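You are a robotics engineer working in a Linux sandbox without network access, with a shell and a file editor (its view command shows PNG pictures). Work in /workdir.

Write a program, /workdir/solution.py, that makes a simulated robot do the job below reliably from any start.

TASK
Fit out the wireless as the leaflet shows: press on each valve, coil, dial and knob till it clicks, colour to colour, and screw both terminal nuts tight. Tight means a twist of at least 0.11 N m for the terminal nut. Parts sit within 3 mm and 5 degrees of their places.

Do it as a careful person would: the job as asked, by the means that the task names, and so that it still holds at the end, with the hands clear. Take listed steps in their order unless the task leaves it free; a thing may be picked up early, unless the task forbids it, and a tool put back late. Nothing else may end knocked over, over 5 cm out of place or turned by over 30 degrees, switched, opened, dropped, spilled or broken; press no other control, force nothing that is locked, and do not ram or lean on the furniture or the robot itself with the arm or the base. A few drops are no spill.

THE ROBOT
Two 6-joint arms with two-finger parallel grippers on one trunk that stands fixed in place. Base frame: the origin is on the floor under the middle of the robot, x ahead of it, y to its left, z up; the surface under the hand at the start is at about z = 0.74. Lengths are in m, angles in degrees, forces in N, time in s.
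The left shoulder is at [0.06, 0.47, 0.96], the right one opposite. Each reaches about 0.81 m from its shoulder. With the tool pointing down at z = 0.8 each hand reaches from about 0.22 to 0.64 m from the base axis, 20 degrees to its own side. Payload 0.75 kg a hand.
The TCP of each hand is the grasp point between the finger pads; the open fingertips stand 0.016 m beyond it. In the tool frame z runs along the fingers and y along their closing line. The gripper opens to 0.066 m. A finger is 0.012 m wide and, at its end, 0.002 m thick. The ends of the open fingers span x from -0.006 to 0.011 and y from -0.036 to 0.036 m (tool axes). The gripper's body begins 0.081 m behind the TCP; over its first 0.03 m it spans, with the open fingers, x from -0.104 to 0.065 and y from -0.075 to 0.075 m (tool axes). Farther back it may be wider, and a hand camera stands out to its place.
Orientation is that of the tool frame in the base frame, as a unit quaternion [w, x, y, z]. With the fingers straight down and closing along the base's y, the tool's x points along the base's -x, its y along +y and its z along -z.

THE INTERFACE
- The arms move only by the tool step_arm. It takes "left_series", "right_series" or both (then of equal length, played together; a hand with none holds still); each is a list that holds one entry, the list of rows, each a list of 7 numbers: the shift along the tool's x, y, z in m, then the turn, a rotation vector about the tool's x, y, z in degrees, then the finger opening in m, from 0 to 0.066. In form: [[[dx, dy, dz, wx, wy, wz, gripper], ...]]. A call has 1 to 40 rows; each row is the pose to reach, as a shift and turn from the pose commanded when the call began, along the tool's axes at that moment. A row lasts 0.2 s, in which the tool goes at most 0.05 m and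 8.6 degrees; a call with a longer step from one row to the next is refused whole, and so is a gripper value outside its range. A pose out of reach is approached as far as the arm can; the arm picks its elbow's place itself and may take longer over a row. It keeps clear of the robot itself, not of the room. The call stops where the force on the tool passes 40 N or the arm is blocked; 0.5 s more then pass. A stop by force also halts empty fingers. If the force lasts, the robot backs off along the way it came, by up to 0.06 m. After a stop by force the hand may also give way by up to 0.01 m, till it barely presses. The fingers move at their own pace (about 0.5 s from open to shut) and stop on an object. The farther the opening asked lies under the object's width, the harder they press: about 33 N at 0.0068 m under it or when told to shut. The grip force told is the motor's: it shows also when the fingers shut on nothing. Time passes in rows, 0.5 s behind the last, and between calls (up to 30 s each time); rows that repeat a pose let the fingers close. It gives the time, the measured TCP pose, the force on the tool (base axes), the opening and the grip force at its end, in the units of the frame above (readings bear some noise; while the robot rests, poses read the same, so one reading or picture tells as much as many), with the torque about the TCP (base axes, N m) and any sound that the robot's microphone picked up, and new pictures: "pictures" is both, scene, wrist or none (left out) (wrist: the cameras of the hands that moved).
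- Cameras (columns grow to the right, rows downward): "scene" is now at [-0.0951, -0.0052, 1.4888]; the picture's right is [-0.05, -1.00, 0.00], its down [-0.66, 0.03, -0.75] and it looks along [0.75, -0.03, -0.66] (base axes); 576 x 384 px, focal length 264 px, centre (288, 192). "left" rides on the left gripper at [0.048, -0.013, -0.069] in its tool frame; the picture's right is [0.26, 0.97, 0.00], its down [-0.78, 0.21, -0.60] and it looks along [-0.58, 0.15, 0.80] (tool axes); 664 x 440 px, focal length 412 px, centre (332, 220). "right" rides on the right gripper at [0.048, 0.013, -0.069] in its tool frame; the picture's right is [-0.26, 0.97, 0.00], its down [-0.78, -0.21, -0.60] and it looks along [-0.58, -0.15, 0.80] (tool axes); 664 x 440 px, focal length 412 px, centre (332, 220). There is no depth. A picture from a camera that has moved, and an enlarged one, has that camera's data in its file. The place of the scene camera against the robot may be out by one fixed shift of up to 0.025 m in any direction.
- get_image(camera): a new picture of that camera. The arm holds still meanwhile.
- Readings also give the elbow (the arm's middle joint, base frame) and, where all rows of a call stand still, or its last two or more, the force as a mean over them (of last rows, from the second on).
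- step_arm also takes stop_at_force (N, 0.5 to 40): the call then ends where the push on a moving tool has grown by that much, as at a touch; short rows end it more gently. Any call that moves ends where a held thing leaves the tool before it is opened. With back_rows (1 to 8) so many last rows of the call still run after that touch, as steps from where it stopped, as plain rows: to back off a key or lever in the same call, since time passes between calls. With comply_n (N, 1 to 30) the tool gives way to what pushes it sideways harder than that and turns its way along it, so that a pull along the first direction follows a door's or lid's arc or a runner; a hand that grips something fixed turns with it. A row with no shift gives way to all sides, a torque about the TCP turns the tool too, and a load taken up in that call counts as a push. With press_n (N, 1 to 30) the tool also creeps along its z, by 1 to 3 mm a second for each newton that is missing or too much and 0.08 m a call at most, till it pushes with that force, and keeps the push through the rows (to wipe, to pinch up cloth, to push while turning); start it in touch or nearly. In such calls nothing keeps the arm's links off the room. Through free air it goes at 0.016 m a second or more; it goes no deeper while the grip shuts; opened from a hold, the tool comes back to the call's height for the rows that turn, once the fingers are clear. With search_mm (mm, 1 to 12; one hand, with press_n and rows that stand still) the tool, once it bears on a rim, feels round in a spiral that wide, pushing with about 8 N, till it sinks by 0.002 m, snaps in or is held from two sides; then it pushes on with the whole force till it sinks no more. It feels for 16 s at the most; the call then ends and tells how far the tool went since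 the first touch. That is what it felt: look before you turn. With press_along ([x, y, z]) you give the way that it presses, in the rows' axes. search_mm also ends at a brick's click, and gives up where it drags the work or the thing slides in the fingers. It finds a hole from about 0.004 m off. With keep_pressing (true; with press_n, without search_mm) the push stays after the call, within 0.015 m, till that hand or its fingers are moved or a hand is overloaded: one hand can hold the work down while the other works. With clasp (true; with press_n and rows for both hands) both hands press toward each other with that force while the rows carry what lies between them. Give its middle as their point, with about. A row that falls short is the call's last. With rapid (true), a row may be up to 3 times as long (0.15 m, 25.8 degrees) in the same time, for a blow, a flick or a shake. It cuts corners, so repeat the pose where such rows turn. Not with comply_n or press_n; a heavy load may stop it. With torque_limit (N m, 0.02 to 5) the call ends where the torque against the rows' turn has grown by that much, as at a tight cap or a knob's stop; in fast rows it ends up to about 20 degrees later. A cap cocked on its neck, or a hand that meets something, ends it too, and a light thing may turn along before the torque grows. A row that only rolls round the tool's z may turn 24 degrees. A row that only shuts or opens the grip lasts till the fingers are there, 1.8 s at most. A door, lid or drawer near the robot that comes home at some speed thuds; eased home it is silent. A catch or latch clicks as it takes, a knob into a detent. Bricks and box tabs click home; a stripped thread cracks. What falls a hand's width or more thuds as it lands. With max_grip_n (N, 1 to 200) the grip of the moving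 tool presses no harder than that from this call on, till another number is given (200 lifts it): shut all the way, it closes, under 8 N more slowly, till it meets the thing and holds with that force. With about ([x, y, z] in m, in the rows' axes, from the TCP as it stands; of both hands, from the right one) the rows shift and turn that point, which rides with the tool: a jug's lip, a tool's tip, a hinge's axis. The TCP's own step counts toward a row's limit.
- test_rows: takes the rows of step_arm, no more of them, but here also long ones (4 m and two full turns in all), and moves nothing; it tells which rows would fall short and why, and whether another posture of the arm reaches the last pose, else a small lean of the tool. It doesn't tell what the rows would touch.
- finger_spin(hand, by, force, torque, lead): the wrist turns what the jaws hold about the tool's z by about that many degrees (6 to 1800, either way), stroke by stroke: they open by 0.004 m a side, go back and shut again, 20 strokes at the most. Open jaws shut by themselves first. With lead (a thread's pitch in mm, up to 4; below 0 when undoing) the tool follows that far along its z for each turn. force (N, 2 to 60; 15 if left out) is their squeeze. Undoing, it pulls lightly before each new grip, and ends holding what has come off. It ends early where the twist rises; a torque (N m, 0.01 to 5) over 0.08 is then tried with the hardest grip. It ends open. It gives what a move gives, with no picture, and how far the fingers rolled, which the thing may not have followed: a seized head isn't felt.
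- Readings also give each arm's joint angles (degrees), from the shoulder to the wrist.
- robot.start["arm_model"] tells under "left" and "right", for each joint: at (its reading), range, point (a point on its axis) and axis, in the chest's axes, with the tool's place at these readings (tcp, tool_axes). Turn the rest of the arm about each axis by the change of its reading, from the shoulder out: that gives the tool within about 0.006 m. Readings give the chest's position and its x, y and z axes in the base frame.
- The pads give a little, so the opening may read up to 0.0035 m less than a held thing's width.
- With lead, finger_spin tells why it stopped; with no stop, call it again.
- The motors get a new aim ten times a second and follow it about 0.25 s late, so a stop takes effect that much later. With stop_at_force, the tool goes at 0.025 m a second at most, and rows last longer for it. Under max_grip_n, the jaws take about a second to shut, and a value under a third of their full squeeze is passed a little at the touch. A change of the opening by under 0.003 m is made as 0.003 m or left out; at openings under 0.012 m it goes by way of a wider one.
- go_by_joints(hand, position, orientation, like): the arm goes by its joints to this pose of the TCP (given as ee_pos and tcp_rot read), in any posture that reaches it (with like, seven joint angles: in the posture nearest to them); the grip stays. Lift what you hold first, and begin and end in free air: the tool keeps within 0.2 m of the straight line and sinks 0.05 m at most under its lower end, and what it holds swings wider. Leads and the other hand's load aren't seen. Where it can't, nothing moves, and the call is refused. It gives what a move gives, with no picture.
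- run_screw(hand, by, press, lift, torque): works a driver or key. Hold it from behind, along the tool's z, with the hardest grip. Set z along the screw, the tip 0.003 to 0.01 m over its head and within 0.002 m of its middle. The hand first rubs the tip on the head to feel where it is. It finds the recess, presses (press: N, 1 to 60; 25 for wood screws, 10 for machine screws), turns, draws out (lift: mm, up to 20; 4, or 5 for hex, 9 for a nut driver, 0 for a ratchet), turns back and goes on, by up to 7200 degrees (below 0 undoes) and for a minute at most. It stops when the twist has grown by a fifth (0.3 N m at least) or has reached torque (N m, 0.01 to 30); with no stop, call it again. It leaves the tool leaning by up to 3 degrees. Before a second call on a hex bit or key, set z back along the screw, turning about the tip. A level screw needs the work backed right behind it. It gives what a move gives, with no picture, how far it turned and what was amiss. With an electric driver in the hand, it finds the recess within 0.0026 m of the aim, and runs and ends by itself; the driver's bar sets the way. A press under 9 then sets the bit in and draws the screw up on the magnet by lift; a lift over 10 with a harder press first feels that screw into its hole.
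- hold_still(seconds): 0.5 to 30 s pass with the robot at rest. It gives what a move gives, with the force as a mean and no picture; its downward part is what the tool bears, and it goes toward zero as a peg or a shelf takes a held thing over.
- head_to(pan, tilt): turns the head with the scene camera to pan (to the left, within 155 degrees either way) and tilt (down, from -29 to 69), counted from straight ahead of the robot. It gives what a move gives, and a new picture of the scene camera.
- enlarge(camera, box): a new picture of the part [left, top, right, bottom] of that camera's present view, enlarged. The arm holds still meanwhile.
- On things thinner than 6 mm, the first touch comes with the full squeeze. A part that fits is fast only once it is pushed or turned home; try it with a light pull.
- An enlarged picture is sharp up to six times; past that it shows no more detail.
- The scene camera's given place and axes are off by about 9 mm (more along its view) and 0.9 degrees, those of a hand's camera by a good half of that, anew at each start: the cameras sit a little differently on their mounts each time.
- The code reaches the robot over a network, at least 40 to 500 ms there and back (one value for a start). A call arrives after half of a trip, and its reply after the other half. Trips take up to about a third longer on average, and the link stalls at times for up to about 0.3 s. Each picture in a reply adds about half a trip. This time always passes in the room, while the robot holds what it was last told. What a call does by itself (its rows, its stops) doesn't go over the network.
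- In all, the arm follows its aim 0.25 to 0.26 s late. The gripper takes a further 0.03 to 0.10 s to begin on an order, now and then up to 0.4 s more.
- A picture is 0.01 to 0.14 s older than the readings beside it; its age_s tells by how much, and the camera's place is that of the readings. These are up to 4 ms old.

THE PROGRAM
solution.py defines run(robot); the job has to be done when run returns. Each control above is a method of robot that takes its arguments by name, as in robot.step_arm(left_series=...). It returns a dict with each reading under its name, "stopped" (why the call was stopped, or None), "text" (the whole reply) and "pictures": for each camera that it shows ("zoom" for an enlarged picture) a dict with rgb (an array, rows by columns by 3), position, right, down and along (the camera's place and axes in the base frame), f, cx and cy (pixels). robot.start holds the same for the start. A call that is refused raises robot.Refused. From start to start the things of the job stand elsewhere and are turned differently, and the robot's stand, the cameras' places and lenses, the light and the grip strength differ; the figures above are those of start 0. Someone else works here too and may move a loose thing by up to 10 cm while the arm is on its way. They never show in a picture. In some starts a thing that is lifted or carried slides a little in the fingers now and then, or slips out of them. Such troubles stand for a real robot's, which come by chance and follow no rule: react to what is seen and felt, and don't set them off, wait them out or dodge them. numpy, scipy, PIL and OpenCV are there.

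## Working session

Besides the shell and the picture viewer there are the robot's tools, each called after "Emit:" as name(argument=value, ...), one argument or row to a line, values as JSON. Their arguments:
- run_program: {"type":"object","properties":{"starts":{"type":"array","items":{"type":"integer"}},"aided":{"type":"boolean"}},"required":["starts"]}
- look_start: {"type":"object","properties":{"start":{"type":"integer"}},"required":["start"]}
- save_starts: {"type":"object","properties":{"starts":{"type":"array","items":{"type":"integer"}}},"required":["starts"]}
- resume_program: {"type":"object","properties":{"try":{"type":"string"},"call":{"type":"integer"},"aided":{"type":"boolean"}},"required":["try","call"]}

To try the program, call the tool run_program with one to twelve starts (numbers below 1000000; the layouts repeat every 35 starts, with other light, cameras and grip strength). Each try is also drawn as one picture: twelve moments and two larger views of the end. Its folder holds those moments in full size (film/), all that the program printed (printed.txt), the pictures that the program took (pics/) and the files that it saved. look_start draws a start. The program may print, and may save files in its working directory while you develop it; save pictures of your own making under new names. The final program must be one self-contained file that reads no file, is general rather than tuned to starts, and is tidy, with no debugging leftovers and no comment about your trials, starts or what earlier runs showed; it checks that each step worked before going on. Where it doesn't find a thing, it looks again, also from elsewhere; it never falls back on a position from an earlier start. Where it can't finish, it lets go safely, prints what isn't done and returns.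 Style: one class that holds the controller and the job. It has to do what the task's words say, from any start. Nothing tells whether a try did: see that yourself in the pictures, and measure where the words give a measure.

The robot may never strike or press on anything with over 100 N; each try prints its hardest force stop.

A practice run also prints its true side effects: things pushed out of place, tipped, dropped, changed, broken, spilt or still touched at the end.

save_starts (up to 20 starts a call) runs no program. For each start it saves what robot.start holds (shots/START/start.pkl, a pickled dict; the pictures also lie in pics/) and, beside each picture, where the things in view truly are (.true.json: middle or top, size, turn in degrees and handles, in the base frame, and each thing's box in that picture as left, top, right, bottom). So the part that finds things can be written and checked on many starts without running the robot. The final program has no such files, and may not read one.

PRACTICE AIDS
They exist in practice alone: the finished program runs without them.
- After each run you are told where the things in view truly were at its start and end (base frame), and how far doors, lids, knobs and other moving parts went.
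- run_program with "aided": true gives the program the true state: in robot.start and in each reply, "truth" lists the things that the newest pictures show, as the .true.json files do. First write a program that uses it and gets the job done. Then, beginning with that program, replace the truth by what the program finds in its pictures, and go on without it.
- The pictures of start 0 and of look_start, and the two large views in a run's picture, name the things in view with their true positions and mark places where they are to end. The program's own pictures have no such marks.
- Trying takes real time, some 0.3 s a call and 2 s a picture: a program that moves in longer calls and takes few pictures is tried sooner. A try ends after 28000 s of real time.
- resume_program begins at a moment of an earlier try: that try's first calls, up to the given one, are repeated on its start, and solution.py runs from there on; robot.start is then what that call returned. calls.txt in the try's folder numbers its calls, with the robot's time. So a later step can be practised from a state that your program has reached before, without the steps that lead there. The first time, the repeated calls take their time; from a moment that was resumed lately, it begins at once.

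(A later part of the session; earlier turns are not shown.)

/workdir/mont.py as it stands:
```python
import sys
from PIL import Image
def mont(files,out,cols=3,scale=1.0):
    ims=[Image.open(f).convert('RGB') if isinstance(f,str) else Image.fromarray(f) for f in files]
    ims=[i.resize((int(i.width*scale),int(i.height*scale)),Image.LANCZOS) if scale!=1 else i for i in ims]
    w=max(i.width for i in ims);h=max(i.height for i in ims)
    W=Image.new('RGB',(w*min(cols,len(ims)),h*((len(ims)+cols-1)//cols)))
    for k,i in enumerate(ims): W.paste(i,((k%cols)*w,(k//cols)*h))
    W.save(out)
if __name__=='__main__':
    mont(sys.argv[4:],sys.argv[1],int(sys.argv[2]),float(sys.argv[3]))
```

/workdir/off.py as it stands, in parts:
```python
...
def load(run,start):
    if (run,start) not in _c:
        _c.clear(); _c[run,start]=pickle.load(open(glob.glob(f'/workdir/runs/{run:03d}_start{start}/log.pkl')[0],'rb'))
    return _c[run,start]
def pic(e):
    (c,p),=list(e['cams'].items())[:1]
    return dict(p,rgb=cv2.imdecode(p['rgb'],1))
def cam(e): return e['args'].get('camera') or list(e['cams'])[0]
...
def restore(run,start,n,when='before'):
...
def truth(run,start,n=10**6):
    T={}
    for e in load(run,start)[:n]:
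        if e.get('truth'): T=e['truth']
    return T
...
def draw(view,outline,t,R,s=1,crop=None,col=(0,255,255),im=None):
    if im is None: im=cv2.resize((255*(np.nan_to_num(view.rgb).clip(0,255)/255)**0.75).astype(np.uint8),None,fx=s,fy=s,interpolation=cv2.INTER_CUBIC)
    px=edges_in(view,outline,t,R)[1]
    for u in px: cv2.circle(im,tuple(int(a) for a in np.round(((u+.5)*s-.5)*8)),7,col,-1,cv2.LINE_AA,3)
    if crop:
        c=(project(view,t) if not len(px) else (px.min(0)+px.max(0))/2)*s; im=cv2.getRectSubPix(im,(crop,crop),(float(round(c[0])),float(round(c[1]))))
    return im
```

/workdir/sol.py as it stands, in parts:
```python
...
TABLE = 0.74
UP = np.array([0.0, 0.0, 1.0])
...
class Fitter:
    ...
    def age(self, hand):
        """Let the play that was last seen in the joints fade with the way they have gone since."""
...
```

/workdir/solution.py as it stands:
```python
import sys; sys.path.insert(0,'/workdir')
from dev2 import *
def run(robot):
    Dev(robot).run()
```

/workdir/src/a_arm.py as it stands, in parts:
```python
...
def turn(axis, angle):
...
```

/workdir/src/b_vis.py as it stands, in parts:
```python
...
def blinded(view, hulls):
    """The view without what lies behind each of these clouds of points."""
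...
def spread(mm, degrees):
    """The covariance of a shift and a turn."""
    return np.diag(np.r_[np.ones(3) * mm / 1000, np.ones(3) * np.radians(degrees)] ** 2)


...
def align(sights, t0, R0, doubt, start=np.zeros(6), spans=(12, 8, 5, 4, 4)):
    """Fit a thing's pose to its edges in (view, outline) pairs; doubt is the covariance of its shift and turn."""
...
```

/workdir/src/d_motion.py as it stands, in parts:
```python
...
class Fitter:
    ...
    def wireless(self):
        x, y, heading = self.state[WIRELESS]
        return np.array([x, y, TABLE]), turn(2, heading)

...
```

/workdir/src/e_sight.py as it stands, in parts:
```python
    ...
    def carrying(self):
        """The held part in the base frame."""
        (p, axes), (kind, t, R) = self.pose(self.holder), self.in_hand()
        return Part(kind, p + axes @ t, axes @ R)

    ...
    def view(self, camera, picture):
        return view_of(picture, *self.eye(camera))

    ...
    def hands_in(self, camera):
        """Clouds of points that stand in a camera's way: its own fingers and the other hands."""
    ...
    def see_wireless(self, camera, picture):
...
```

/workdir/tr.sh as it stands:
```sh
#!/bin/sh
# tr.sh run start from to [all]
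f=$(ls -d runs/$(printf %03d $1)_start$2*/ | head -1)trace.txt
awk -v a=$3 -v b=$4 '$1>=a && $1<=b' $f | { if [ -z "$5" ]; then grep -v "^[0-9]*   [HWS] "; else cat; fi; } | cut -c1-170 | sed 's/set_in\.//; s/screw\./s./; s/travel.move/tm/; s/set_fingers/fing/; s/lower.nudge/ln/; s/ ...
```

```bash
cd /workdir; ./tr.sh 27 0 993 1030 all; ./tr.sh 27 0 1030 1090 | grep "LOOK\|push"
```

```text
993 r attempt.park.tm 19 F [9.3 1.5 1.4] Tz -0.05 w 0.0456 
993 FITTED yellow valve
993 PLAN 12 green valve right lean 45 cost 1 [544.6 -319.2 739.4] [647.9 -120.6 796. ]
994 r attempt.take.inspect.tm 6 F [-8.6 -3.3 0.6] Tz -0.07 w 0.0456 
996 r attempt.take.tm 7 F [2.8 -0.1 4.5] Tz 0.02 w 0.0516 
997 r attempt.take.move 8 F [2.4 2. 4.7] Tz -0.07 w 0.0516 
998 S green valve NONE
999 r attempt.take.nudge 5 F [2.3 1.4 4.9] Tz -0.04 w 0.0516 
1000 S green valve 0.71 [-1. 0.2 3.9]
1001 r attempt.take.nudge 2 F [4. 1.9 4.1] Tz -0.06 w 0.0516 
1002 r attempt.take.fing 3 F [-0.3 0.2 3.4] Tz -0.07 w 0.036 
1003 r attempt.take.move 4 F [9.7 2.4 -8.1] Tz -0.01 w 0.036 
1004 H right 0.77/73 [-0.2 -0.1 -0.1] [-0.3 -0.5 0. ]
1005 r attempt.tm 16 F [2.9 1.2 4.4] Tz 0.04 w 0.036 off [-0.2 2.2 35.1] tilt 0.1 
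1006 l attempt.watch.tm 15 F [-13.6 11.8 -0.7] Tz 0.07 w 0.066 
1007 W right NONE
1007 H right 0.75/73 [0. -0.2 0.1] [-0.2 -0.3 0. ]
1008 W left 0.82/163 [0.2 -0.3 -1. ] [-0.1 -0. -0.1]
1008 H left 0.80/95 [2.5 -3.9 -1.5] [-1. -0.1 -0.1]
1008 LOOK [1.6 -1.9 32.1] tilt 0.8 true [-2. 2.5 33. ] tilt 1
1009 r attempt.move 4 F [2.6 1.1 4.2] Tz 0.01 w 0.036 off [-2.4 1. 22.5] tilt 0.3 
1010 r attempt.ln 4 F [-17.6 -8.6 0.5] Tz 0.01 w 0.036 off [-0.7 -0.2 16.9] tilt 0.9 
1011 W right NONE
1011 H right 0.75/73 [-0.5 -0.1 0.3] [0.1 0.2 0. ]
1012 W left 0.77/122 [1. -0.6 0.2] [-0.1 -0.1 -0.2]
1012 H left 0.74/94 [-0.1 0.1 -0.5] [-0.4 0.3 0.1]
1012 LOOK [-1.4 0.3 16.8] tilt 1.2 true [-4. 4.5 18. ] tilt 1
1013 r attempt.ln 3 F [-13.7 -6.6 1.5] Tz 0.01 w 0.036 off [0.8 0.1 15.1] tilt 1.3 
1014 r attempt.ln 2 F [8.9 4.8 0.9] Tz 0.05 w 0.036 off [0.8 -0.1 14.4] tilt 1.3 
1015 r attempt.ln 2 F [7.6 4.1 0.6] Tz 0.05 w 0.036 off [0.8 -0.3 13.2] tilt 1.2 
1016 r attempt.ln 2 F [6.5 3. 0.7] Tz 0.04 w 0.036 off [-0.8 0.1 11.3] tilt 1.3 
1017 r attempt.ln 5 F [3.6 0.7 3.2] Tz 0.04 w 0.036 off [0.7 0.9 10.4] tilt 0.6 
1018 r attempt.ln 4 F [7.2 4.1 7.1] Tz 0.06 w 0.036 off [2.7 2.3 9.3] tilt 0.2 
1019 W right NONE
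1019 H right 0.76/73 [-0.3 -0.1 0.2] [0.1 0. -0. ]
1020 W left 0.81/114 [-0.3 0.2 0.1] [0. 0.1 0.1]
1020 H left 0.73/92 [1.1 -1. -0.6] [-0.6 0.1 -0. ]
1020 LOOK [3.4 1.5 9. ] tilt 0.2 true [-1. 5.5 11. ] tilt 0
1021 r attempt.move 8 F [2.4 2.3 3.8] Tz 0.06 w 0.036 off [-1.1 2.1 22.5] tilt 0.4 
1022 r attempt.ln 3 F [-10.6 -4.8 2.3] Tz 0.05 w 0.036 off [-2. 1.4 14.3] tilt 0.5 
1023 W right NONE
1023 H right 0.76/73 [-0.1 0.1 0.2] [0.3 -0.1 -0. ]
1024 W left 0.79/110 [-0.4 0. 0.2] [0. -0. 0.1]
1024 H left 0.74/93 [-1.1 -0. 0.2] [-0.3 0.5 0. ]
1024 LOOK [-2.9 1.7 14.6] tilt 0.7 true [-6. 5.5 16. ] tilt 1
1025 r attempt.ln 3 F [-17.6 -8.6 0.8] Tz 0.03 w 0.036 off [-1.5 0.6 13. ] tilt 0.8 
1026 r attempt.ln 3 F [-7.7 -4. 3.2] Tz 0.07 w 0.036 off [-0.4 -0.3 10.1] tilt 0.8 
1027 r attempt.ln 2 F [-7.2 -3.8 4.5] Tz 0.07 w 0.036 off [0.3 -0. 9.6] tilt 0.6 
1028 r attempt.ln 4 F [8.6 4.7 7.8] Tz 0.1 w 0.036 off [3.9 1.9 9.4] tilt 0.8 
1029 W right NONE
1029 H right 0.77/72 [-0.8 -0.7 -0. ] [-0.6 0.7 0. ]
1030 W left 0.80/115 [-0. 0.1 -0.1] [0. 0. -0.]
1030 H left 0.73/92 [0.4 -1.2 -0.4] [-0.7 0.2 0. ]
1030 LOOK [3.4 0.6 9. ] tilt 0.4 true [0. 4.5 11. ] tilt 1
1030 LOOK [3.4 0.6 9. ] tilt 0.4 true [0. 4.5 11. ] tilt 1
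1034 LOOK [-1.6 1.5 18. ] tilt 0.2 true [-5. 5.5 19. ] tilt 0
1039 LOOK [0.7 -0.1 9.1] tilt 1.0 true [-3. 4.5 11. ] tilt 1
1043 LOOK [-0.3 -0.9 16.6] tilt 0.6 true [-3. 3.5 18. ] tilt 1
1049 LOOK [2.8 3. 9.2] tilt 0.2 true [-1. 6.5 11. ] tilt 1
1053 LOOK [-1.5 -0.7 16.9] tilt 0.5 true [-5. 3.5 18. ] tilt 0
1060 LOOK [1. 0.3 8.9] tilt 0.8 true [-3. 5.5 11. ] tilt 1
1064 LOOK [0. -0.6 16.9] tilt 0.3 true [-3. 2.5 18. ] tilt 1
1070 LOOK [3.5 -1.3 9.1] tilt 0.9 true [0. 2.5 11. ] tilt 1
1074 LOOK [-3.1 3.4 16.9] tilt 0.6 true [-6. 7.5 18. ] tilt 0
1080 LOOK [1.7 2.9 9. ] tilt 1.2 true [-2. 7.5 11. ] tilt 1
1084 LOOK [-3.9 -0.2 18. ] tilt 0.1 true [-7. 3.5 19. ] tilt 0
1090 LOOK [0.3 -0.8 9.1] tilt 0.2 true [-3. 3.5 11. ] tilt 1
```

```bash
cd /workdir; ./tr.sh 27 2 608 660 all | tail -62; ./tr.sh 27 2 776 870 | grep "LOOK\|push"
```

```text
620 r attempt.tm 16 F [-9.2 -7.8 2.7] Tz 0.02 w 0.0366 off [-5.7 -0.4 27.8] tilt 0.9 
621 l attempt.watch.tm 12 F [-7.9 7. 1.7] Tz -0.12 w 0.066 
622 W right NONE
622 H right 0.73/57 [-0.6 -0.3 0.3] [-0.2 0.3 -0. ]
623 W left 0.82/276 [-0.2 0.4 -1.8] [-0. 0.1 -0.3]
623 H left 0.76/90 [5.2 -3.5 -2.5] [-0.2 -0.2 -0.2]
623 LOOK [-1.3 -4.1 24.8] tilt 1.1 true [-4.6 1. 26. ] tilt 1
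624 r attempt.move 4 F [-5.6 -5. 1.9] Tz -0.01 w 0.0366 off [-1.2 -0.1 17.4] tilt 0.4 
625 r attempt.ln 3 F [-15.3 -12.7 1.2] Tz 0.04 w 0.0366 off [-1.6 0.7 13.8] tilt 0.7 
626 W right NONE
626 H right 0.70/56 [-1.9 -0.9 0.7] [-0.5 1.2 -0. ]
627 W left 0.83/237 [-0.2 -0.4 0.4] [0. 0. -0.]
627 H left 0.74/89 [1.9 -0.1 -1.1] [0.5 -0.4 -0.1]
627 LOOK [-1.5 0. 13.5] tilt 1.4 true [-4.6 5. 16. ] tilt 1
628 r attempt.ln 3 F [-0.3 0.9 4.3] Tz 0.03 w 0.0366 off [-0.3 0.7 13.1] tilt 1.0 
629 r attempt.ln 2 F [-2.4 0. 4.1] Tz 0.04 w 0.0366 off [0.3 -0.2 11.8] tilt 1.1 
630 r attempt.ln 2 F [-4.2 -4. 3.5] Tz -0.04 w 0.0366 off [0.1 -0.3 8.8] tilt 1.2 
631 r attempt.ln 3 F [0.4 -0.3 5.9] Tz -0.01 w 0.0366 off [1.6 1. 8.8] tilt 0.7 
632 W right NONE
632 H right 0.71/56 [-1.3 -0.8 0.5] [-0.6 1. -0. ]
633 W left 0.83/239 [0.5 0.1 0.1] [-0. 0.1 0.1]
633 H left 0.69/89 [2.6 -0.2 -1.5] [0.4 -0.4 -0. ]
633 LOOK [2.4 0.2 8.1] tilt 1.1 true [-2.6 6. 11. ] tilt 0
634 r attempt.press.push 4 F [1.4 0.9 11.1] Tz -0.03 w 0.0366 off [2.6 0.4 8. ] tilt 1.0 
635 r attempt.press.push 4 F [-5.9 -6.7 13. ] Tz 0.02 w 0.0366 off [2.7 0.3 8. ] tilt 1.0 
636 r attempt.press.push 4 F [-8.1 -6.6 19.1] Tz -0.01 w 0.0366 off [2.7 0. 8. ] tilt 1.2 
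637 r attempt.press.push 4 F [-2.8 -2.9 23.5] Tz -0.04 w 0.0366 off [2.5 -0.2 7.8] tilt 1.3 
638 r attempt.press.push 4 F [-0.7 -2.5 25.8] Tz 0.0 w 0.0366 off [2.6 -0.6 7.7] tilt 1.3 
639 r attempt.press.push 4 F [-5.7 -8. 27.8] Tz -0.12 w 0.0366 off [3.3 -3.4 6.5] tilt 1.7 
640 r attempt.press.push 4 F [-0.3 -1.3 37.4] Tz 0.07 w 0.0363 off [5.4 -8.9 3.7] tilt 2.5 
641 r attempt.move 12 F [0.5 0.4 3.7] Tz -0.05 w 0.0363 off [-2.2 1.1 20.4] tilt 0.5 
642 r attempt.ln 4 F [-3.6 -1.5 3.2] Tz 0.02 w 0.0363 off [-1.1 -1. 15.4] tilt 0.7 
643 W right NONE
643 H right 0.77/68 [-1.3 1.6 -0. ] [2.1 1.6 0.3]
644 W left 0.83/259 [-0.5 0.1 0.1] [0. -0. 0.]
644 H left 0.76/89 [-1.9 1.6 0.1] [0.7 1.1 0.1]
644 LOOK [-4.2 8.6 19.5] tilt 8.3 true [-7.6 7. 18. ] tilt 9
645 r attempt.ln 5 F [6.9 7.6 0.5] Tz 0.07 w 0.0363 off [-0.4 -1.2 12.4] tilt 8.1 
646 r attempt.ln 4 F [-6.6 -6.3 2.1] Tz -0.01 w 0.0363 off [-1.1 0.6 9.6] tilt 8.1 
647 r attempt.ln 3 F [6.4 5.9 2.5] Tz 0.04 w 0.0363 off [-0.1 1.2 9.2] tilt 8.5 
648 r attempt.ln 3 F [-9.7 -8.3 6.4] Tz 0.03 w 0.0363 off [0.7 1.6 9.4] tilt 8.7 
649 W right NONE
649 H right 0.71/68 [-0.3 0.2 0. ] [0.5 0.4 0.1]
650 W left 0.83/240 [0.5 -0. -0. ] [-0. -0. -0.]
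650 H left 0.74/88 [0.7 -1.1 -1. ] [-0.3 0.8 0.1]
650 LOOK [0.8 1.1 8.8] tilt 8.9 true [-2.6 0. 7. ] tilt 9
651 r attempt.move 19 F [3.3 1.9 3.9] Tz -0.02 w 0.0363 off [-1. -0. 21.3] tilt 0.3 
652 r attempt.ln 3 F [-0.6 -0.5 3.7] Tz 0.02 w 0.0363 off [-1.1 0.1 15.4] tilt 0.5 
653 W right NONE
653 H right 0.73/68 [0.1 0.1 0. ] [0.2 -0.3 0. ]
654 W left 0.81/248 [-0. 0. -0.2] [-0. 0. -0.]
654 H left 0.75/85 [-0.1 -0.8 -0.2] [0.3 0.5 -0.1]
654 LOOK [-2.1 0.5 16.2] tilt 0.2 true [-6.6 5. 18. ] tilt 0
655 r attempt.ln 3 F [-15.9 -13.6 0.4] Tz 0.02 w 0.0363 off [0.4 -1.3 13.5] tilt 0.5 
656 r attempt.ln 3 F [-13.7 -13.5 0.9] Tz 0.0 w 0.0363 off [-1.4 1.3 11.6] tilt 0.5 
657 r attempt.ln 4 F [-6.2 -4.8 3.5] Tz 0.04 w 0.0363 off [1.9 -0.6 9.6] tilt 0.3 
658 r attempt.ln 3 F [-13.2 -12. 3.2] Tz 0.01 w 0.0363 off [2.3 -0. 8.7] tilt 0.3 
659 W right NONE
659 H right 0.71/68 [0. -0.3 0. ] [-0.4 -0.1 -0. ]
660 W left 0.84/241 [-0.1 0.2 -0. ] [0. 0. -0.]
660 H left 0.71/85 [1. -0.8 -0.6] [-0. 0.6 -0.1]
660 LOOK [3.4 -1. 8.3] tilt 0.6 true [-1.6 5. 11. ] tilt 0
792 LOOK [-2.6 1. 33.2] tilt 1.1 true [-4.6 3.3 33. ] tilt 1
796 LOOK [-1. -1.3 16. ] tilt 0.9 true [-1.6 1.3 16. ] tilt 1
801 LOOK [3.2 -2. 9.6] tilt 3.4 true [2.4 3.3 10. ] tilt 3
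805 LOOK [-2.8 1.8 18.4] tilt 0.6 true [-4.6 5.3 18. ] tilt 1
812 LOOK [0.8 -0.8 9.2] tilt 1.1 true [0.4 2.3 9. ] tilt 1
816 LOOK [2.1 -2.1 16.5] tilt 0.5 true [-0.6 2.3 17. ] tilt 1
822 LOOK [2.4 -0.7 8.9] tilt 0.8 true [-1.6 5.3 11. ] tilt 1
826 LOOK [-3.2 3.4 18.3] tilt 0.5 true [-4.6 6.3 19. ] tilt 1
832 LOOK [2.4 -0.4 9.2] tilt 0.4 true [-0.6 5.3 11. ] tilt 0
836 LOOK [-2.6 3.4 21. ] tilt 0.5 true [-4.6 6.3 21. ] tilt 1
842 LOOK [0.8 -1. 9.3] tilt 0.1 true [-2.6 4.3 11. ] tilt 1
846 LOOK [2.9 -3. 19. ] tilt 0.5 true [-0.6 3.3 21. ] tilt 1
851 LOOK [2.1 -0.5 8.7] tilt 0.5 true [-1.6 6.3 11. ] tilt 1
855 LOOK [-2.8 2.9 16.8] tilt 0.5 true [-4.6 6.3 17. ] tilt 1
860 LOOK [3.4 1.6 9.1] tilt 0.7 true [0.4 7.3 11. ] tilt 0
864 LOOK [-1.7 -3.2 16.9] tilt 0.1 true [-5.6 2.3 19. ] tilt 0
870 LOOK [1.5 -1.2 8.5] tilt 0.5 true [-2.6 5.3 11. ] tilt 0
```

```bash
cd /workdir; cat > t11.py <<'EOF'
from off import *
import sys
def true_part(f,run,start,n,kind,near):
    T=truth(run,start,n); k=min([t for t in T if kind.name in t['name']],key=lambda t:np.linalg.norm(t['centre']-near)); w=[t for t in T if 'wireless' in t['name']][0]
    loc=turn(2,-np.radians(w['yaw']))@(np.r_[k['centre'][:2],k['foot_top_z'][0]]-np.r_[w['centre'][:2],TABLE]); t,R=f.wireless()
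    return t+R@loc,k
if __name__=='__main__':
  run,start=map(int,sys.argv[1:3]); L=load(run,start); ims=[]
  for n in map(int,sys.argv[3:]):
    e=L[n-1]; f=restore(run,start,n); c=cam(e); f.age(c); f.see_wireless(c,pic(e)); v=f.view(c,pic(e))
    kind,t,R=f.carrying(); tt,k=true_part(f,run,start,n,kind,t)
    fit=align([(blinded(v,f.hands_in(c) if c!=f.holder else []),kind.outline)],t,R,spread(8,3))
    print(n,c,(fit.t-tt)@v.R*1000,np.linalg.norm(tt-v.t))
    ims.append(draw(v,kind.outline,fit.t,fit.R,2 if c!=f.holder else 1,600))
  cv2.imwrite('v/a.png',np.hstack(ims)[:,:,::-1])
EOF
python t11.py 27 0 1019 1020; python t11.py 27 2 633 801 >/dev/null;  cp v/a.png v/b.png; python t11.py 27 0 1019 1020 >/dev/null; python -c "
import cv2,numpy as np
cv2.imwrite('v/a.png',np.vstack([cv2.imread('v/a.png'),cv2.imread('v/b.png')]))"
```

```text
1019 right [-4.3 -0.3  2.1] 0.12814251763338982
1020 left [0.4 0.8 6.3] 0.2972859194798223
```

View /workdir/v/a.png

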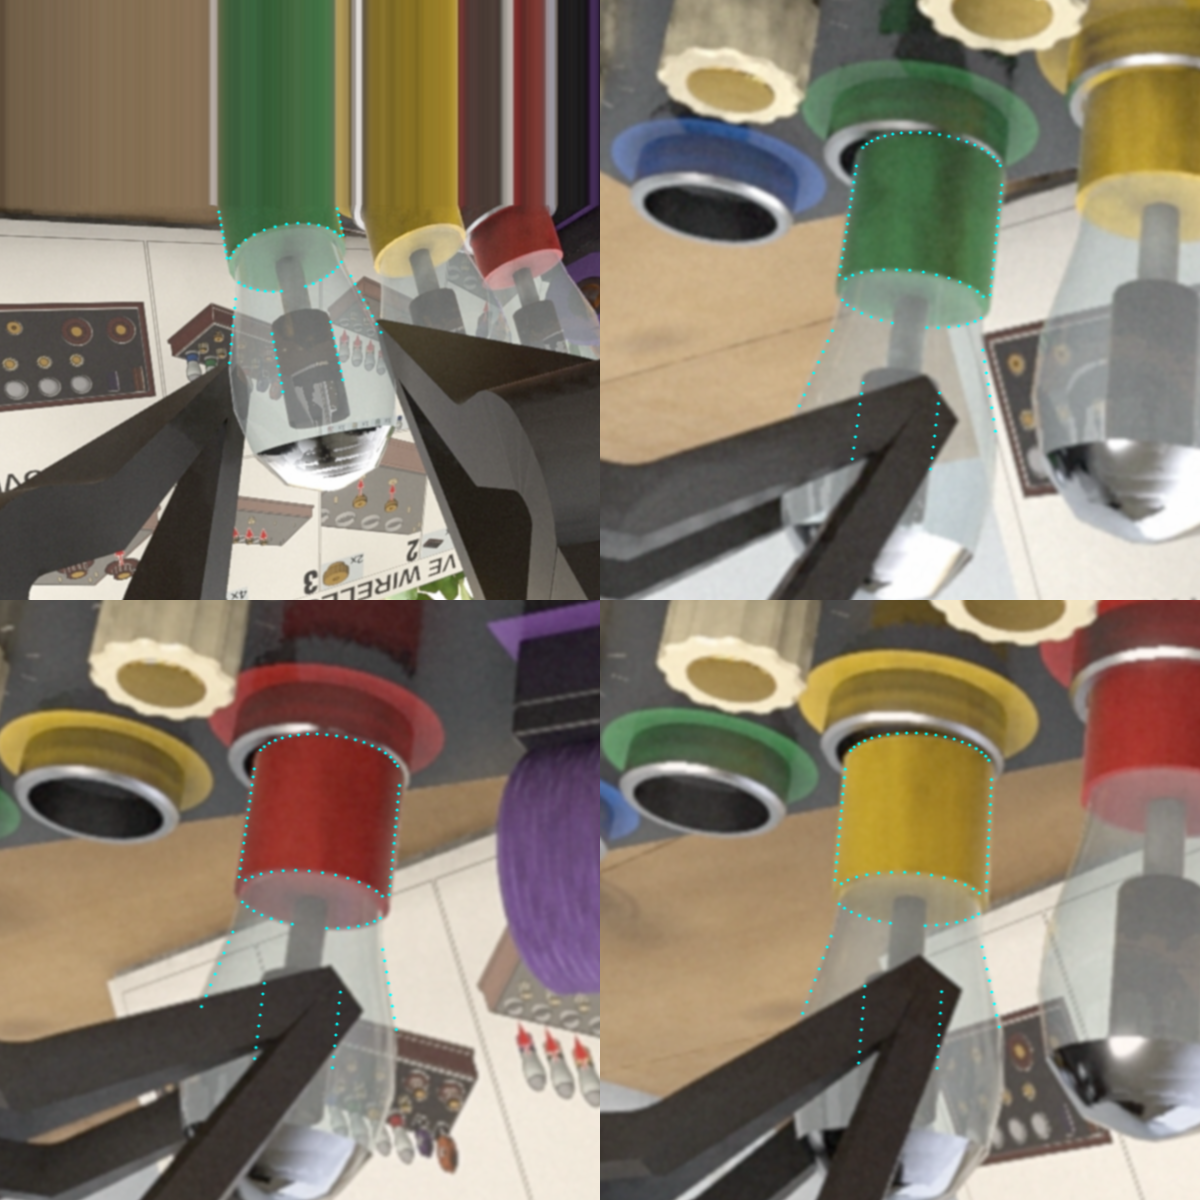

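```bash
cd /workdir; ./tr.sh 27 0 515 667 | grep "LOOK\|push\|PLAN" | cut -c1-120| sed 's/attempt.//'; ./tr.sh 27 0 1335 1353 | grep "LOOK\|push\|PLAN"| sed 's/attempt.//';  ./tr.sh 27 0 975 993 | grep "LOOK\|push\|PLAN"| sed 's/attempt.//'; ./tr.sh 27 2 538 553 all| sed 's/attempt.//'
```

```text
515 PLAN 8 purple coil left lean 54 cost 10 [651.7 252.3 738.3] [680.8 55.2 796. ]
530 LOOK [-0.3 -0.9 34.9] tilt 1.0 true [0.3 -0.8 34. ] tilt 1
534 LOOK [-0.1 0.8 19.6] tilt 0.6 true [1.3 1.2 19. ] tilt 1
541 LOOK [0.8 -0.6 9.3] tilt 0.8 true [1.3 -0.8 9. ] tilt 1
545 LOOK [0.9 -0.5 24.4] tilt 0.7 true [1.3 -0.8 24. ] tilt 1
553 LOOK [0.8 -2. 11.3] tilt 0.6 true [2.3 -1.8 11. ] tilt 1
557 LOOK [1.4 -0.4 19.2] tilt 0.6 true [2.3 -0.8 19. ] tilt 0
563 LOOK [1. -1. 10.3] tilt 0.8 true [1.3 -0.8 10. ] tilt 1
567 LOOK [-1.8 -1.8 16.4] tilt 0.7 true [-0.7 -1.8 16. ] tilt 1
573 LOOK [1.1 0.6 10. ] tilt 2.6 true [3.3 0.2 9. ] tilt 3
577 LOOK [-1.9 -0.7 18.6] tilt 0.3 true [-0.7 -0.8 18. ] tilt 1
583 LOOK [0.4 0.3 5.4] tilt 0.3 true [1.3 0.2 5. ] tilt 1
584 l press.push 4 F [2.6 -0.7 5. ] Tz 0.18 w 0.0189 off [-0.5 0.6 1.3] tilt 0.7 
585 l press.push 4 F [-0.4 2.1 9. ] Tz -0.25 w 0.0189 off [-0.3 0.6 1.1] tilt 0.5 
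586 l press.push 4 F [10.2 -6.5 12.7] Tz 0.06 w 0.0189 off [-0.3 0.7 1.1] tilt 0.5 
587 l press.push 4 F [10.8 -5.9 13.3] Tz 0.37 w 0.0189 off [-0.6 0.6 0.2] tilt 0.7 snap
591 PLAN 9 orange coil left lean 51 cost 11 [734.2 224.3 738.7] [692.2 104.7 796. ]
606 LOOK [-3.2 -5.2 37.9] tilt 0.7 true [-0.8 -4. 37. ] tilt 0
610 LOOK [0.4 1.6 18.6] tilt 0.5 true [2.2 2. 18. ] tilt 1
618 LOOK [-0.1 -0.9 9.6] tilt 2.5 true [2.2 -2. 8. ] tilt 3
622 LOOK [2.3 0.4 19.6] tilt 0.8 true [4.2 0. 19. ] tilt 1
628 LOOK [-0.2 -0.5 9.4] tilt 1.5 true [1.2 -1. 8. ] tilt 2
632 LOOK [0.6 2.4 17.1] tilt 0.4 true [2.2 2. 17. ] tilt 0
639 LOOK [-0.3 -1.3 9.8] tilt 1.0 true [1.2 -2. 9. ] tilt 1
643 LOOK [1.5 3.4 19.2] tilt 0.3 true [3.2 4. 19. ] tilt 1
650 LOOK [0.2 0.2 11. ] tilt 2.4 true [3.2 0. 9. ] tilt 2
654 LOOK [-3.5 -1.4 13.3] tilt 0.9 true [-1.8 -1. 13. ] tilt 1
659 LOOK [-0.7 0.3 5.6] tilt 0.7 true [0.2 0. 5. ] tilt 0
660 l press.push 4 F [-3.5 3.5 5.8] Tz 0.17 w 0.0189 off [-2.1 0.9 1.7] tilt 1.0 
661 l press.push 4 F [4.8 -4.4 8.4] Tz 0.34 w 0.0189 off [-1.9 0.9 1.4] tilt 0.9 
662 l press.push 4 F [-3.3 3.8 14.9] Tz -0.3 w 0.0189 off [-2. 1. 1.3] tilt 1.1 
663 l press.push 4 F [4.8 -2.1 17.8] Tz 0.26 w 0.0189 off [-1.5 0.9 0.3] tilt 1.0 snap
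667 PLAN 10 red valve right lean 66 cost 7 [584.6 -383.8 738.2] [669.7 -4.7 796. ]
1338 LOOK [-0.1 -0.9 17.1] tilt 0.3 true [-0.9 0.7 16. ] tilt 0
1344 LOOK [-0.3 0. 4.7] tilt 0.4 true [-0.9 0.7 4. ] tilt 0
1345 r press.push 4 F [-2.1 -1. 6.9] Tz 0.0 w 0.0372 off [-0.4 -0.3 1.5] tilt 0.4 
1346 r press.push 4 F [12.2 6.4 12.9] Tz 0.06 w 0.0372 off [-0.3 -0.4 1.3] tilt 0.3 
1347 r press.push 4 F [-0.7 0.1 15.6] Tz -0.03 w 0.0372 off [-0.6 -0.7 1.1] tilt 0.4 
1348 r press.push 4 F [12.9 5.3 22.5] Tz 0.0 w 0.0372 off [-1.6 -1. 0.7] tilt 0.6 
1349 r press.push 4 F [-2.8 -0.5 21.3] Tz 0.0 w 0.0372 off [-1.1 -1.1 0.3] tilt 0.5 snap
978 LOOK [-3.7 3.1 13.3] tilt 0.7 true [-5.1 4.4 14. ] tilt 1
983 LOOK [-0.9 0.2 2.9] tilt 1.7 true [-1.1 -0.6 2. ] tilt 2
984 r press.push 4 F [19.4 12. 3.7] Tz 0.03 w 0.0357 off [-1.5 -0.2 2. ] tilt 1.5 
985 r press.push 4 F [-16.7 -12.1 3.3] Tz 0.01 w 0.0357 off [-2.4 -1.3 2. ] tilt 1.2 
986 r press.push 4 F [18.5 11.4 12.6] Tz 0.04 w 0.0357 off [-2.2 -0.8 1. ] tilt 1.5 
987 r press.push 4 F [17.3 9.7 16.8] Tz 0.05 w 0.0357 off [-2.4 -1. 0.9] tilt 1.5 
988 r press.push 4 F [18.1 10.4 21. ] Tz -0.01 w 0.0354 off [-2.7 -1.6 0.5] tilt 1.4 
989 r press.push 4 F [7.5 3.9 0.9] Tz 0.0 w 0.0357 off [-1.1 0.1 0.1] tilt 1.8 snap
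989 STOP ['press', 'push', 'send'] stopped in row 4 (right hand): the force on the tool passed its limit at 40 N (the readings are from
993 PLAN 12 green valve right lean 45 cost 1 [544.6 -319.2 739.4] [647.9 -120.6 796. ]
538 l take.move 4 F [15.2 -5. -9.2] Tz 0.14 w 0.0191 
539 H left 0.57/44 [0.9 -1.3 0.9] [-0.3 -0.2 1.1]
540 l tm 11 F [-13.1 11.7 -0.2] Tz -0.08 w 0.0191 off [-2.6 -1.2 36.4] tilt 0.5 
541 r watch.tm 15 F [-10.3 -10.9 -0.9] Tz 0.02 w 0.066 
542 W left NONE
542 H left NONE
543 W right 0.83/86 [0.3 -0.8 -0.5] [-0. 0.1 -0.1]
543 H right 0.81/74 [-1.9 0.6 1.2] [0.2 0.7 1. ]
543 LOOK [-3.5 -0.8 37.9] tilt 1.1 true [-2. -0.6 37. ] tilt 1
544 l move 5 F [1.6 -2.1 3.4] Tz 0.11 w 0.0191 off [0.9 1.9 23.4] tilt 0.2 
545 l ln 3 F [-14.1 11.7 0.8] Tz -0.02 w 0.0191 off [-0. 1.5 16.9] tilt 0.5 
546 W left NONE
546 H left NONE
547 W right 0.84/92 [0.2 0.1 0.1] [-0.1 -0. 0.2]
547 H right 0.65/73 [0.2 1. -0. ] [0.6 -0.6 1.1]
547 LOOK [0.3 1.7 16.9] tilt 0.5 true [1. 1.4 17. ] tilt 0
548 l ln 2 F [-12.4 10.8 0.7] Tz 0.02 w 0.0191 off [-0. 0.2 14.2] tilt 0.7 
549 l ln 3 F [-15.2 13.1 3.4] Tz 0.01 w 0.0191 off [0.3 -0.2 9. ] tilt 0.8 
550 l ln 3 F [8.3 -5.5 1. ] Tz 0.12 w 0.0191 off [-0.6 -0.4 4.8] tilt 0.6 
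551 W left NONE
551 H left NONE
552 W right 0.83/78 [0. -0.1 0. ] [-0. -0. 0.]
552 H right NONE
552 MISHAP RuntimeError the orange coil and its place are not both to be seen
552 PREPARE again
553 l prepare.withdraw.move 8 F [3.9 -1.7 -7.1] Tz -0.08 w 0.0191 
```

```bash
cd /workdir; sed -i 's/; s\/screw/; s\/attempt.\/\/; s\/screw/' tr.sh; ./tr.sh 27 2 100 112 all; ./tr.sh 27 2 220 228 all;  ./tr.sh 27 2 257 267 all; python - <<'EOF'
from off import *
for e in load(27,2):
    ks=[k for k in e if 'out of reach' in k]
    if ks: print(e['n'],e['by'][-5:],ks,e[ks[0]], e['right_joint angles'])
for e in load(27,0):
    ks=[k for k in e if 'out of reach' in k]
    if ks: print(e['n'],e['by'][-5:],ks,e[ks[0]], e['right_joint angles'])
EOF
```

```text
100 r s.grip_nut.nudge 4 F [-12.9 -14.2 1. ] Tz 0.03 w 0.0403 
101 r s.grip_nut.ease 3 F [10.8 12.1 -0.5] Tz 0.01 w 0.0403 
102 r s.grip_nut.nudge 3 F [14.4 15.8 -2.7] Tz -0.04 w 0.0403 
103 r s.grip_nut.ease 3 F [-10. -11.1 -0.6] Tz -0.01 w 0.0403 
104 r s.grip_nut.nudge 3 F [4. 4.4 -1.8] Tz 0.03 w 0.0403 
105 r s.grip_nut.ease 3 F [-7.9 -8. -2. ] Tz 0.0 w 0.0403 
106 r s.grip_nut.fing 3 F [8.1 8.4 1.2] Tz -0.05 w 0.0244 
107 r s.tighten.roll 1 F [0. -0.9 0.6] Tz 0.28 w 0.0244 
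108 r s.tighten.roll 1 F [10.8 10.2 1.8] Tz 0.22 w 0.0244 
109 r s.tighten.roll 1 F [5.5 4.4 0.7] Tz 0.43 w 0.0244 
110 r s.fing 3 F [3.7 3.6 0.6] Tz -0.06 w 0.0444 
110 MISHAP RuntimeError the right hand fell short
110 PREPARE again
111 r prepare.withdraw.move 11 F [-11.1 -11.1 -4.4] Tz -0.03 w 0.0444 
112 r prepare.withdraw.park.tm 13 F [9. 1. 2.] Tz 0.0 w 0.0444 
220 r s.grip_nut.ease 3 F [-1.5 -1.5 -1.7] Tz 0.03 w 0.0403 
221 r s.grip_nut.nudge 3 F [8.9 9.2 -1.7] Tz 0.02 w 0.0403 
222 r s.grip_nut.ease 3 F [3.3 3. -0.1] Tz 0.0 w 0.0403 
223 r s.grip_nut.fing 3 F [-2.4 -2.7 -0.5] Tz 0.02 w 0.0244 
224 r s.tighten.roll 1 F [7. 6.1 0.3] Tz 0.35 w 0.0244 
225 r s.tighten.roll 1 F [6.1 3.4 -0.6] Tz 0.56 w 0.0244 
226 r s.fing 3 F [5. 5. -0.2] Tz 0.02 w 0.0444 
226 MISHAP RuntimeError the right hand fell short
226 PREPARE again
227 r prepare.withdraw.move 11 F [0.4 0.8 -5.8] Tz 0.0 w 0.0444 
228 r prepare.withdraw.park.tm 10 F [9. 1.3 1.7] Tz 0.05 w 0.0444 
257 r s.park.tm 13 F [7.8 1.5 0.6] Tz 0.03 w 0.0444 
257 TIGHT
257 PLAN 2 knob left lean 39 cost 1 [498.1 240.4 739.1] [532. 0.3 796.5]
258 l take.inspect.tm 9 F [-7.5 4.4 2.7] Tz -0.04 w 0.0343 
260 l take.tm 6 F [-4.4 2. 4.8] Tz -0.1 w 0.0414 
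261 l take.move 3 F [-5.5 1.8 5.9] Tz 0.09 w 0.0414 
262 S knob 0.14 [-0.4 4.7 -0.8]
263 l take.nudge 4 F [-5.6 2.6 6.6] Tz 0.06 w 0.0414 
264 S knob 0.15 [-2.6 5.5 -1.4]
265 l take.nudge 4 F [-6.5 2.4 5.4] Tz 0.09 w 0.0414 
266 l take.fing 3 F [-7.8 2. 3.8] Tz 0.1 w 0.0 
266 MISHAP RuntimeError the knob is not in the fingers
266 PREPARE again
267 l prepare.withdraw.fing 3 F [-6.3 4.5 3.6] Tz -0.12 w 0.012 
110 ['run', 'attempt', 'screw', 'set_fingers', 'play'] ['right hand out of reach, approached as far as the arm can'] row 1 (row 1: the arm can't take that pose from this posture; short by 0.0 m and 3.0 degrees) [46.2, 49.3, 0.0, 57.7, -1.8, 73.9, -10.0]
226 ['run', 'attempt', 'screw', 'set_fingers', 'play'] ['right hand out of reach, approached as far as the arm can'] row 1 (row 1: the arm can't take that pose from this posture; short by 0.0 m and 3.0 degrees) [41.9, 36.6, 0.0, 82.4, -2.4, 62.1, -13.4]
731 ['set_down', 'travel', 'move', 'send', 'play'] ['right hand out of reach, approached as far as the arm can'] row 12 (row 12: the arm can't take that pose from this posture; short by 0.006 m and 1.0 degrees) [13.3, 12.9, 0.0, 117.8, 33.7, 0.5, -40.2]
1204 ['set_down', 'travel', 'move', 'send', 'play'] ['right hand out of reach, approached as far as the arm can'] row 10 (row 10: the arm can't take that pose from this posture; short by 0.044 m and 1.0 degrees) [16.9, 5.9, 0.0, 117.4, 15.7, 0.6, -9.2]
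```

```bash
cd /workdir; grep -l search_mm runs/*/solution.py *.py; python - <<'EOF'
from off import *
s=pickle.load(open('shots/0/start.pkl','rb')); m=s['arm_model']['right']
print([j['range'] for j in m['joints']] if 'joints' in m else m)
L=load(27,2); print(L[109]['text'][:900])
f=restore(27,2,730)
for n in (728,729,730,731,732,733): e=L[n-1]; print(n,e['by'][-5:-2],e['right_joint angles'],e['right_ee_pos'],len(e['args'].get('right_series',[[]])[0]))
L=load(27,0)
for n in (670,671,672,677,678,679,680,1201,1202,1203,1204,1205): e=L[n-1]; print(n,e['by'][-5:-2],e['right_joint angles'],e['right_ee_pos'],len(e['args'].get('right_series',[[]])[0]))
print(min((e['right_joint angles'][5],e['n']) for e in L if 'right_joint angles' in e),min((e['left_joint angles'][5],e['n']) for e in L if 'right_joint angles' in e))
EOF
```

```text
{'at': [51.97, 16.44, 0.0, 70.32, 0.06, 94.22, 51.64], 'range': [[-175.0, 175.0], [-104.0, 70.0], [0.0, 0.0], [2.0, 178.0], [-175.0, 175.0], [-105.0, 126.0], [-175.0, 175.0]], 'point': [[0.06, -0.47, -0.048], [0.06, -0.47, 0.0], [0.06, -0.47, 0.0], [0.1475, -0.3581, 0.2709], [0.2705, -0.2008, 0.2822], [0.332, -0.1222, 0.2878], [0.3308, -0.1235, 0.1831]], 'axis': [[0.0, 0.0, 1.0], [-0.7877, 0.616, 0.0], [0.0, 0.0, 0.0], [-0.7877, 0.616, 0.0], [0.615, 0.7865, 0.0565], [-0.7878, 0.616, 0.001], [-0.0114, -0.0129, -0.9999]], 'slides': [False, False, False, False, False, False, False], 'tcp': [0.3298, -0.1248, 0.0881], 'tool_axes': [[-0.9999, -0.005, 0.0107], [-0.0052, 0.9999, -0.0129], [-0.0106, -0.0129, -0.9999]]}
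t: 199.2
left_ee_pos: [0.3534, 0.4136, 1.0107]
left_tcp_rot: [0.076, -0.004, 0.997, -0.031]
left_ft_force: [0.6, 0.0, 0.0]
left_mean force: [0.42, 0.39, -0.06]
left_wrist_torque: [0.01, 0.02, 0.0]
left_gripper_width: 0.0347
left_finger_force: 0.0
left_joint angles: [9.5, -16.4, 0.0, 117.3, 2.2, 70.0, 9.4]
left_elbow: [0.033, 0.475, 1.2651]
right_ee_pos: [0.445, -0.0771, 0.8228]
right_tcp_rot: [-0.003, -0.474, 0.88, -0.017]
right_ft_force: [3.7, 3.6, 0.6]
right_mean force: [4.21, 4.56, 0.23]
right_wrist_torque: [-0.04, 0.13, -0.06]
right_gripper_width: 0.0444
right_finger_force: 0.1
right_joint angles: [46.2, 49.3, 0.0, 57.7, -1.8, 73.9, -10.0]
right_elbow: [0.2441, -0.278, 1.1101]
right hand out of reach, approached as far as the arm can: row 1 (row 1: the arm can't take that pose from this posture; short by 0.0 m and 3.0 degrees)
right joints allow a turn about the tool's z of: [180.0, 
728 ['prepare', 'withdraw', 'move'] [42.1, 48.2, 0.0, 63.8, -2.8, 20.8, -11.8] [0.5725, -0.0109, 0.8672] 0
729 ['park', 'travel', 'move'] [42.1, 48.2, 0.0, 63.8, -2.8, 20.7, -11.8] [0.5726, -0.0108, 0.8672] 0
730 ['prepare', 'withdraw', 'move'] [42.1, 42.0, 0.0, 57.9, -2.6, 32.3, -11.9] [0.574, -0.0118, 0.9578] 9
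731 ['set_down', 'travel', 'move'] [13.3, 12.9, 0.0, 117.8, 33.7, 0.5, -40.2] [0.5494, -0.3536, 0.9125] 15
732 ['prepare', 'withdraw', 'move'] [11.3, 7.0, 0.0, 116.2, 39.8, 6.5, -45.8] [0.5505, -0.357, 0.9627] 4
733 ['set_down', 'travel', 'move'] [15.5, 25.5, 0.0, 119.6, 27.6, -14.9, -33.9] [0.5501, -0.359, 0.8265] 6
670 ['take', 'travel', 'move'] [3.0, 28.0, 0.0, 121.0, -20.9, -36.2, 15.4] [0.5829, -0.4004, 0.859] 12
671 ['fit', 'take', 'move'] [3.1, 35.5, 0.0, 120.0, -18.1, -42.3, 11.6] [0.5818, -0.4003, 0.8157] 7Traceback (most recent call last):
  File "<stdin>", line 8, in <module>
KeyError: 'right_joint angles'
```

```bash
cd /workdir; cat > t12.py <<'EOF'
from off import *
from t11 import true_part
import sys,collections
np.set_printoptions(precision=2,suppress=True,linewidth=220,formatter={'float':lambda v:'%5.2f'%v})
S=collections.defaultdict(list)
for run,start in [(27,0),(27,2)]:
  L=load(run,start)
  for e in L:
    if 'look' not in e['by'] or not e['cams']: continue
    n=e['n']; f=restore(run,start,n); c=cam(e); f.age(c); p=pic(e); w=f.see_wireless(c,p); v=f.view(c,p)
    kind,t,R=f.carrying(); tt,k=true_part(f,run,start,n,kind,t)
    if k['tilt']>2: continue
    own=c==f.holder
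    fit=align([(blinded(v,[] if own else f.hands_in(c)),kind.outline)],t,R,spread(5,2))
    ray=tt-v.t; d=np.linalg.norm(ray); ray/=d; side=np.cross(ray,UP); side/=np.linalg.norm(side); up=np.cross(side,ray); err=(fit.t-tt)*1000
    S[kind.name,own,bool(w)].append([fit.agree,fit.count,d*1000,err@ray/d/10,err@side,err@up])
for k in sorted(S,key=lambda k:(k[1],k[0])):
    a=np.array(S[k]); print(k[0][:12].ljust(12),'own' if k[1] else 'obs','W' if k[2] else '-',len(a),'agree %.2f/%.2f n %d d %d'%(a[:,0].min(),np.median(a[:,0]),a[:,1].mean(),a[:,2].mean()),'ray%/side/up',a[:,3:].mean(0),a[:,3:].std(0))
EOF
python t12.py; python t11.py 27 2 542 552
```

```text
blue valve   obs W 3 agree 0.65/0.82 n 95 d 294 ray%/side/up [ 1.27  0.55  1.15] [ 0.88  0.21  0.36]
dial         obs W 12 agree 0.51/0.66 n 61 d 301 ray%/side/up [ 1.09 -0.69  0.88] [ 0.87  0.35  0.78]
green valve  obs W 50 agree 0.56/0.75 n 90 d 291 ray%/side/up [ 1.96  0.33  0.96] [ 0.28  0.49  0.30]
knob         obs W 28 agree 0.69/0.80 n 22 d 299 ray%/side/up [-0.86  0.05  0.65] [ 0.53  0.32  0.35]
orange coil  obs W 18 agree 0.50/0.72 n 66 d 302 ray%/side/up [-0.27 -0.91  0.17] [ 0.32  0.50  0.41]
purple coil  obs W 15 agree 0.66/0.74 n 69 d 301 ray%/side/up [-0.17 -0.39  0.08] [ 0.19  0.33  0.26]
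red valve    obs W 47 agree 0.63/0.75 n 86 d 261 ray%/side/up [ 1.98  0.33  0.78] [ 0.86  0.47  0.51]
terminal nut obs W 10 agree 0.60/0.75 n 20 d 298 ray%/side/up [ 0.19 -0.62  0.48] [ 0.33  0.94  0.66]
terminal nut obs - 1 agree 0.72/0.72 n 16 d 306 ray%/side/up [ 0.80 -1.38  0.19] [ 0.00  0.00  0.00]
yellow valve obs W 56 agree 0.58/0.74 n 91 d 291 ray%/side/up [ 2.11  0.60  1.03] [ 0.63  0.55  0.40]
blue valve   own W 3 agree 0.81/0.82 n 77 d 140 ray%/side/up [-0.65  0.68  0.62] [ 0.13  0.22  0.24]
dial         own W 12 agree 0.61/0.67 n 93 d 101 ray%/side/up [-1.20  0.30  0.49] [ 0.68  0.41  0.57]
green valve  own - 50 agree 0.72/0.75 n 70 d 120 ray%/side/up [ 1.28  4.40 -0.35] [ 0.53  1.04  0.61]
knob         own W 28 agree 0.58/0.72 n 82 d 100 ray%/side/up [-0.13 -0.07  0.36] [ 0.68  0.47  0.34]
orange coil  own - 18 agree 0.50/0.56 n 36 d 109 ray%/side/up [-1.25  0.14 -0.61] [ 1.19  0.77  1.09]
purple coil  own - 4 agree 0.48/0.50 n 39 d 105 ray%/side/up [-2.86  0.54 -1.72] [ 0.52  0.52  0.52]
purple coil  own W 11 agree 0.46/0.49 n 40 d 107 ray%/side/up [-3.13  0.66 -1.63] [ 0.71  0.50  0.45]
red valve    own - 47 agree 0.69/0.76 n 66 d 112 ray%/side/up [ 0.69  4.31 -1.00] [ 0.91  2.03  0.86]
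terminal nut own W 11 agree 0.68/0.74 n 80 d 101 ray%/side/up [-2.00  0.19  0.51] [ 0.67  0.51  0.41]
yellow valve own - 41 agree 0.67/0.72 n 66 d 123 ray%/side/up [ 0.27  4.38 -1.19] [ 0.99  1.50  1.07]
yellow valve own W 15 agree 0.66/0.72 n 70 d 128 ray%/side/up [-0.56  1.00 -0.25] [ 0.52  0.70  0.52]
542 left [-0.9 -0.4  0.7] 0.12019552944815165
552 right [1.  0.1 0.1] 0.30347271459987335
```

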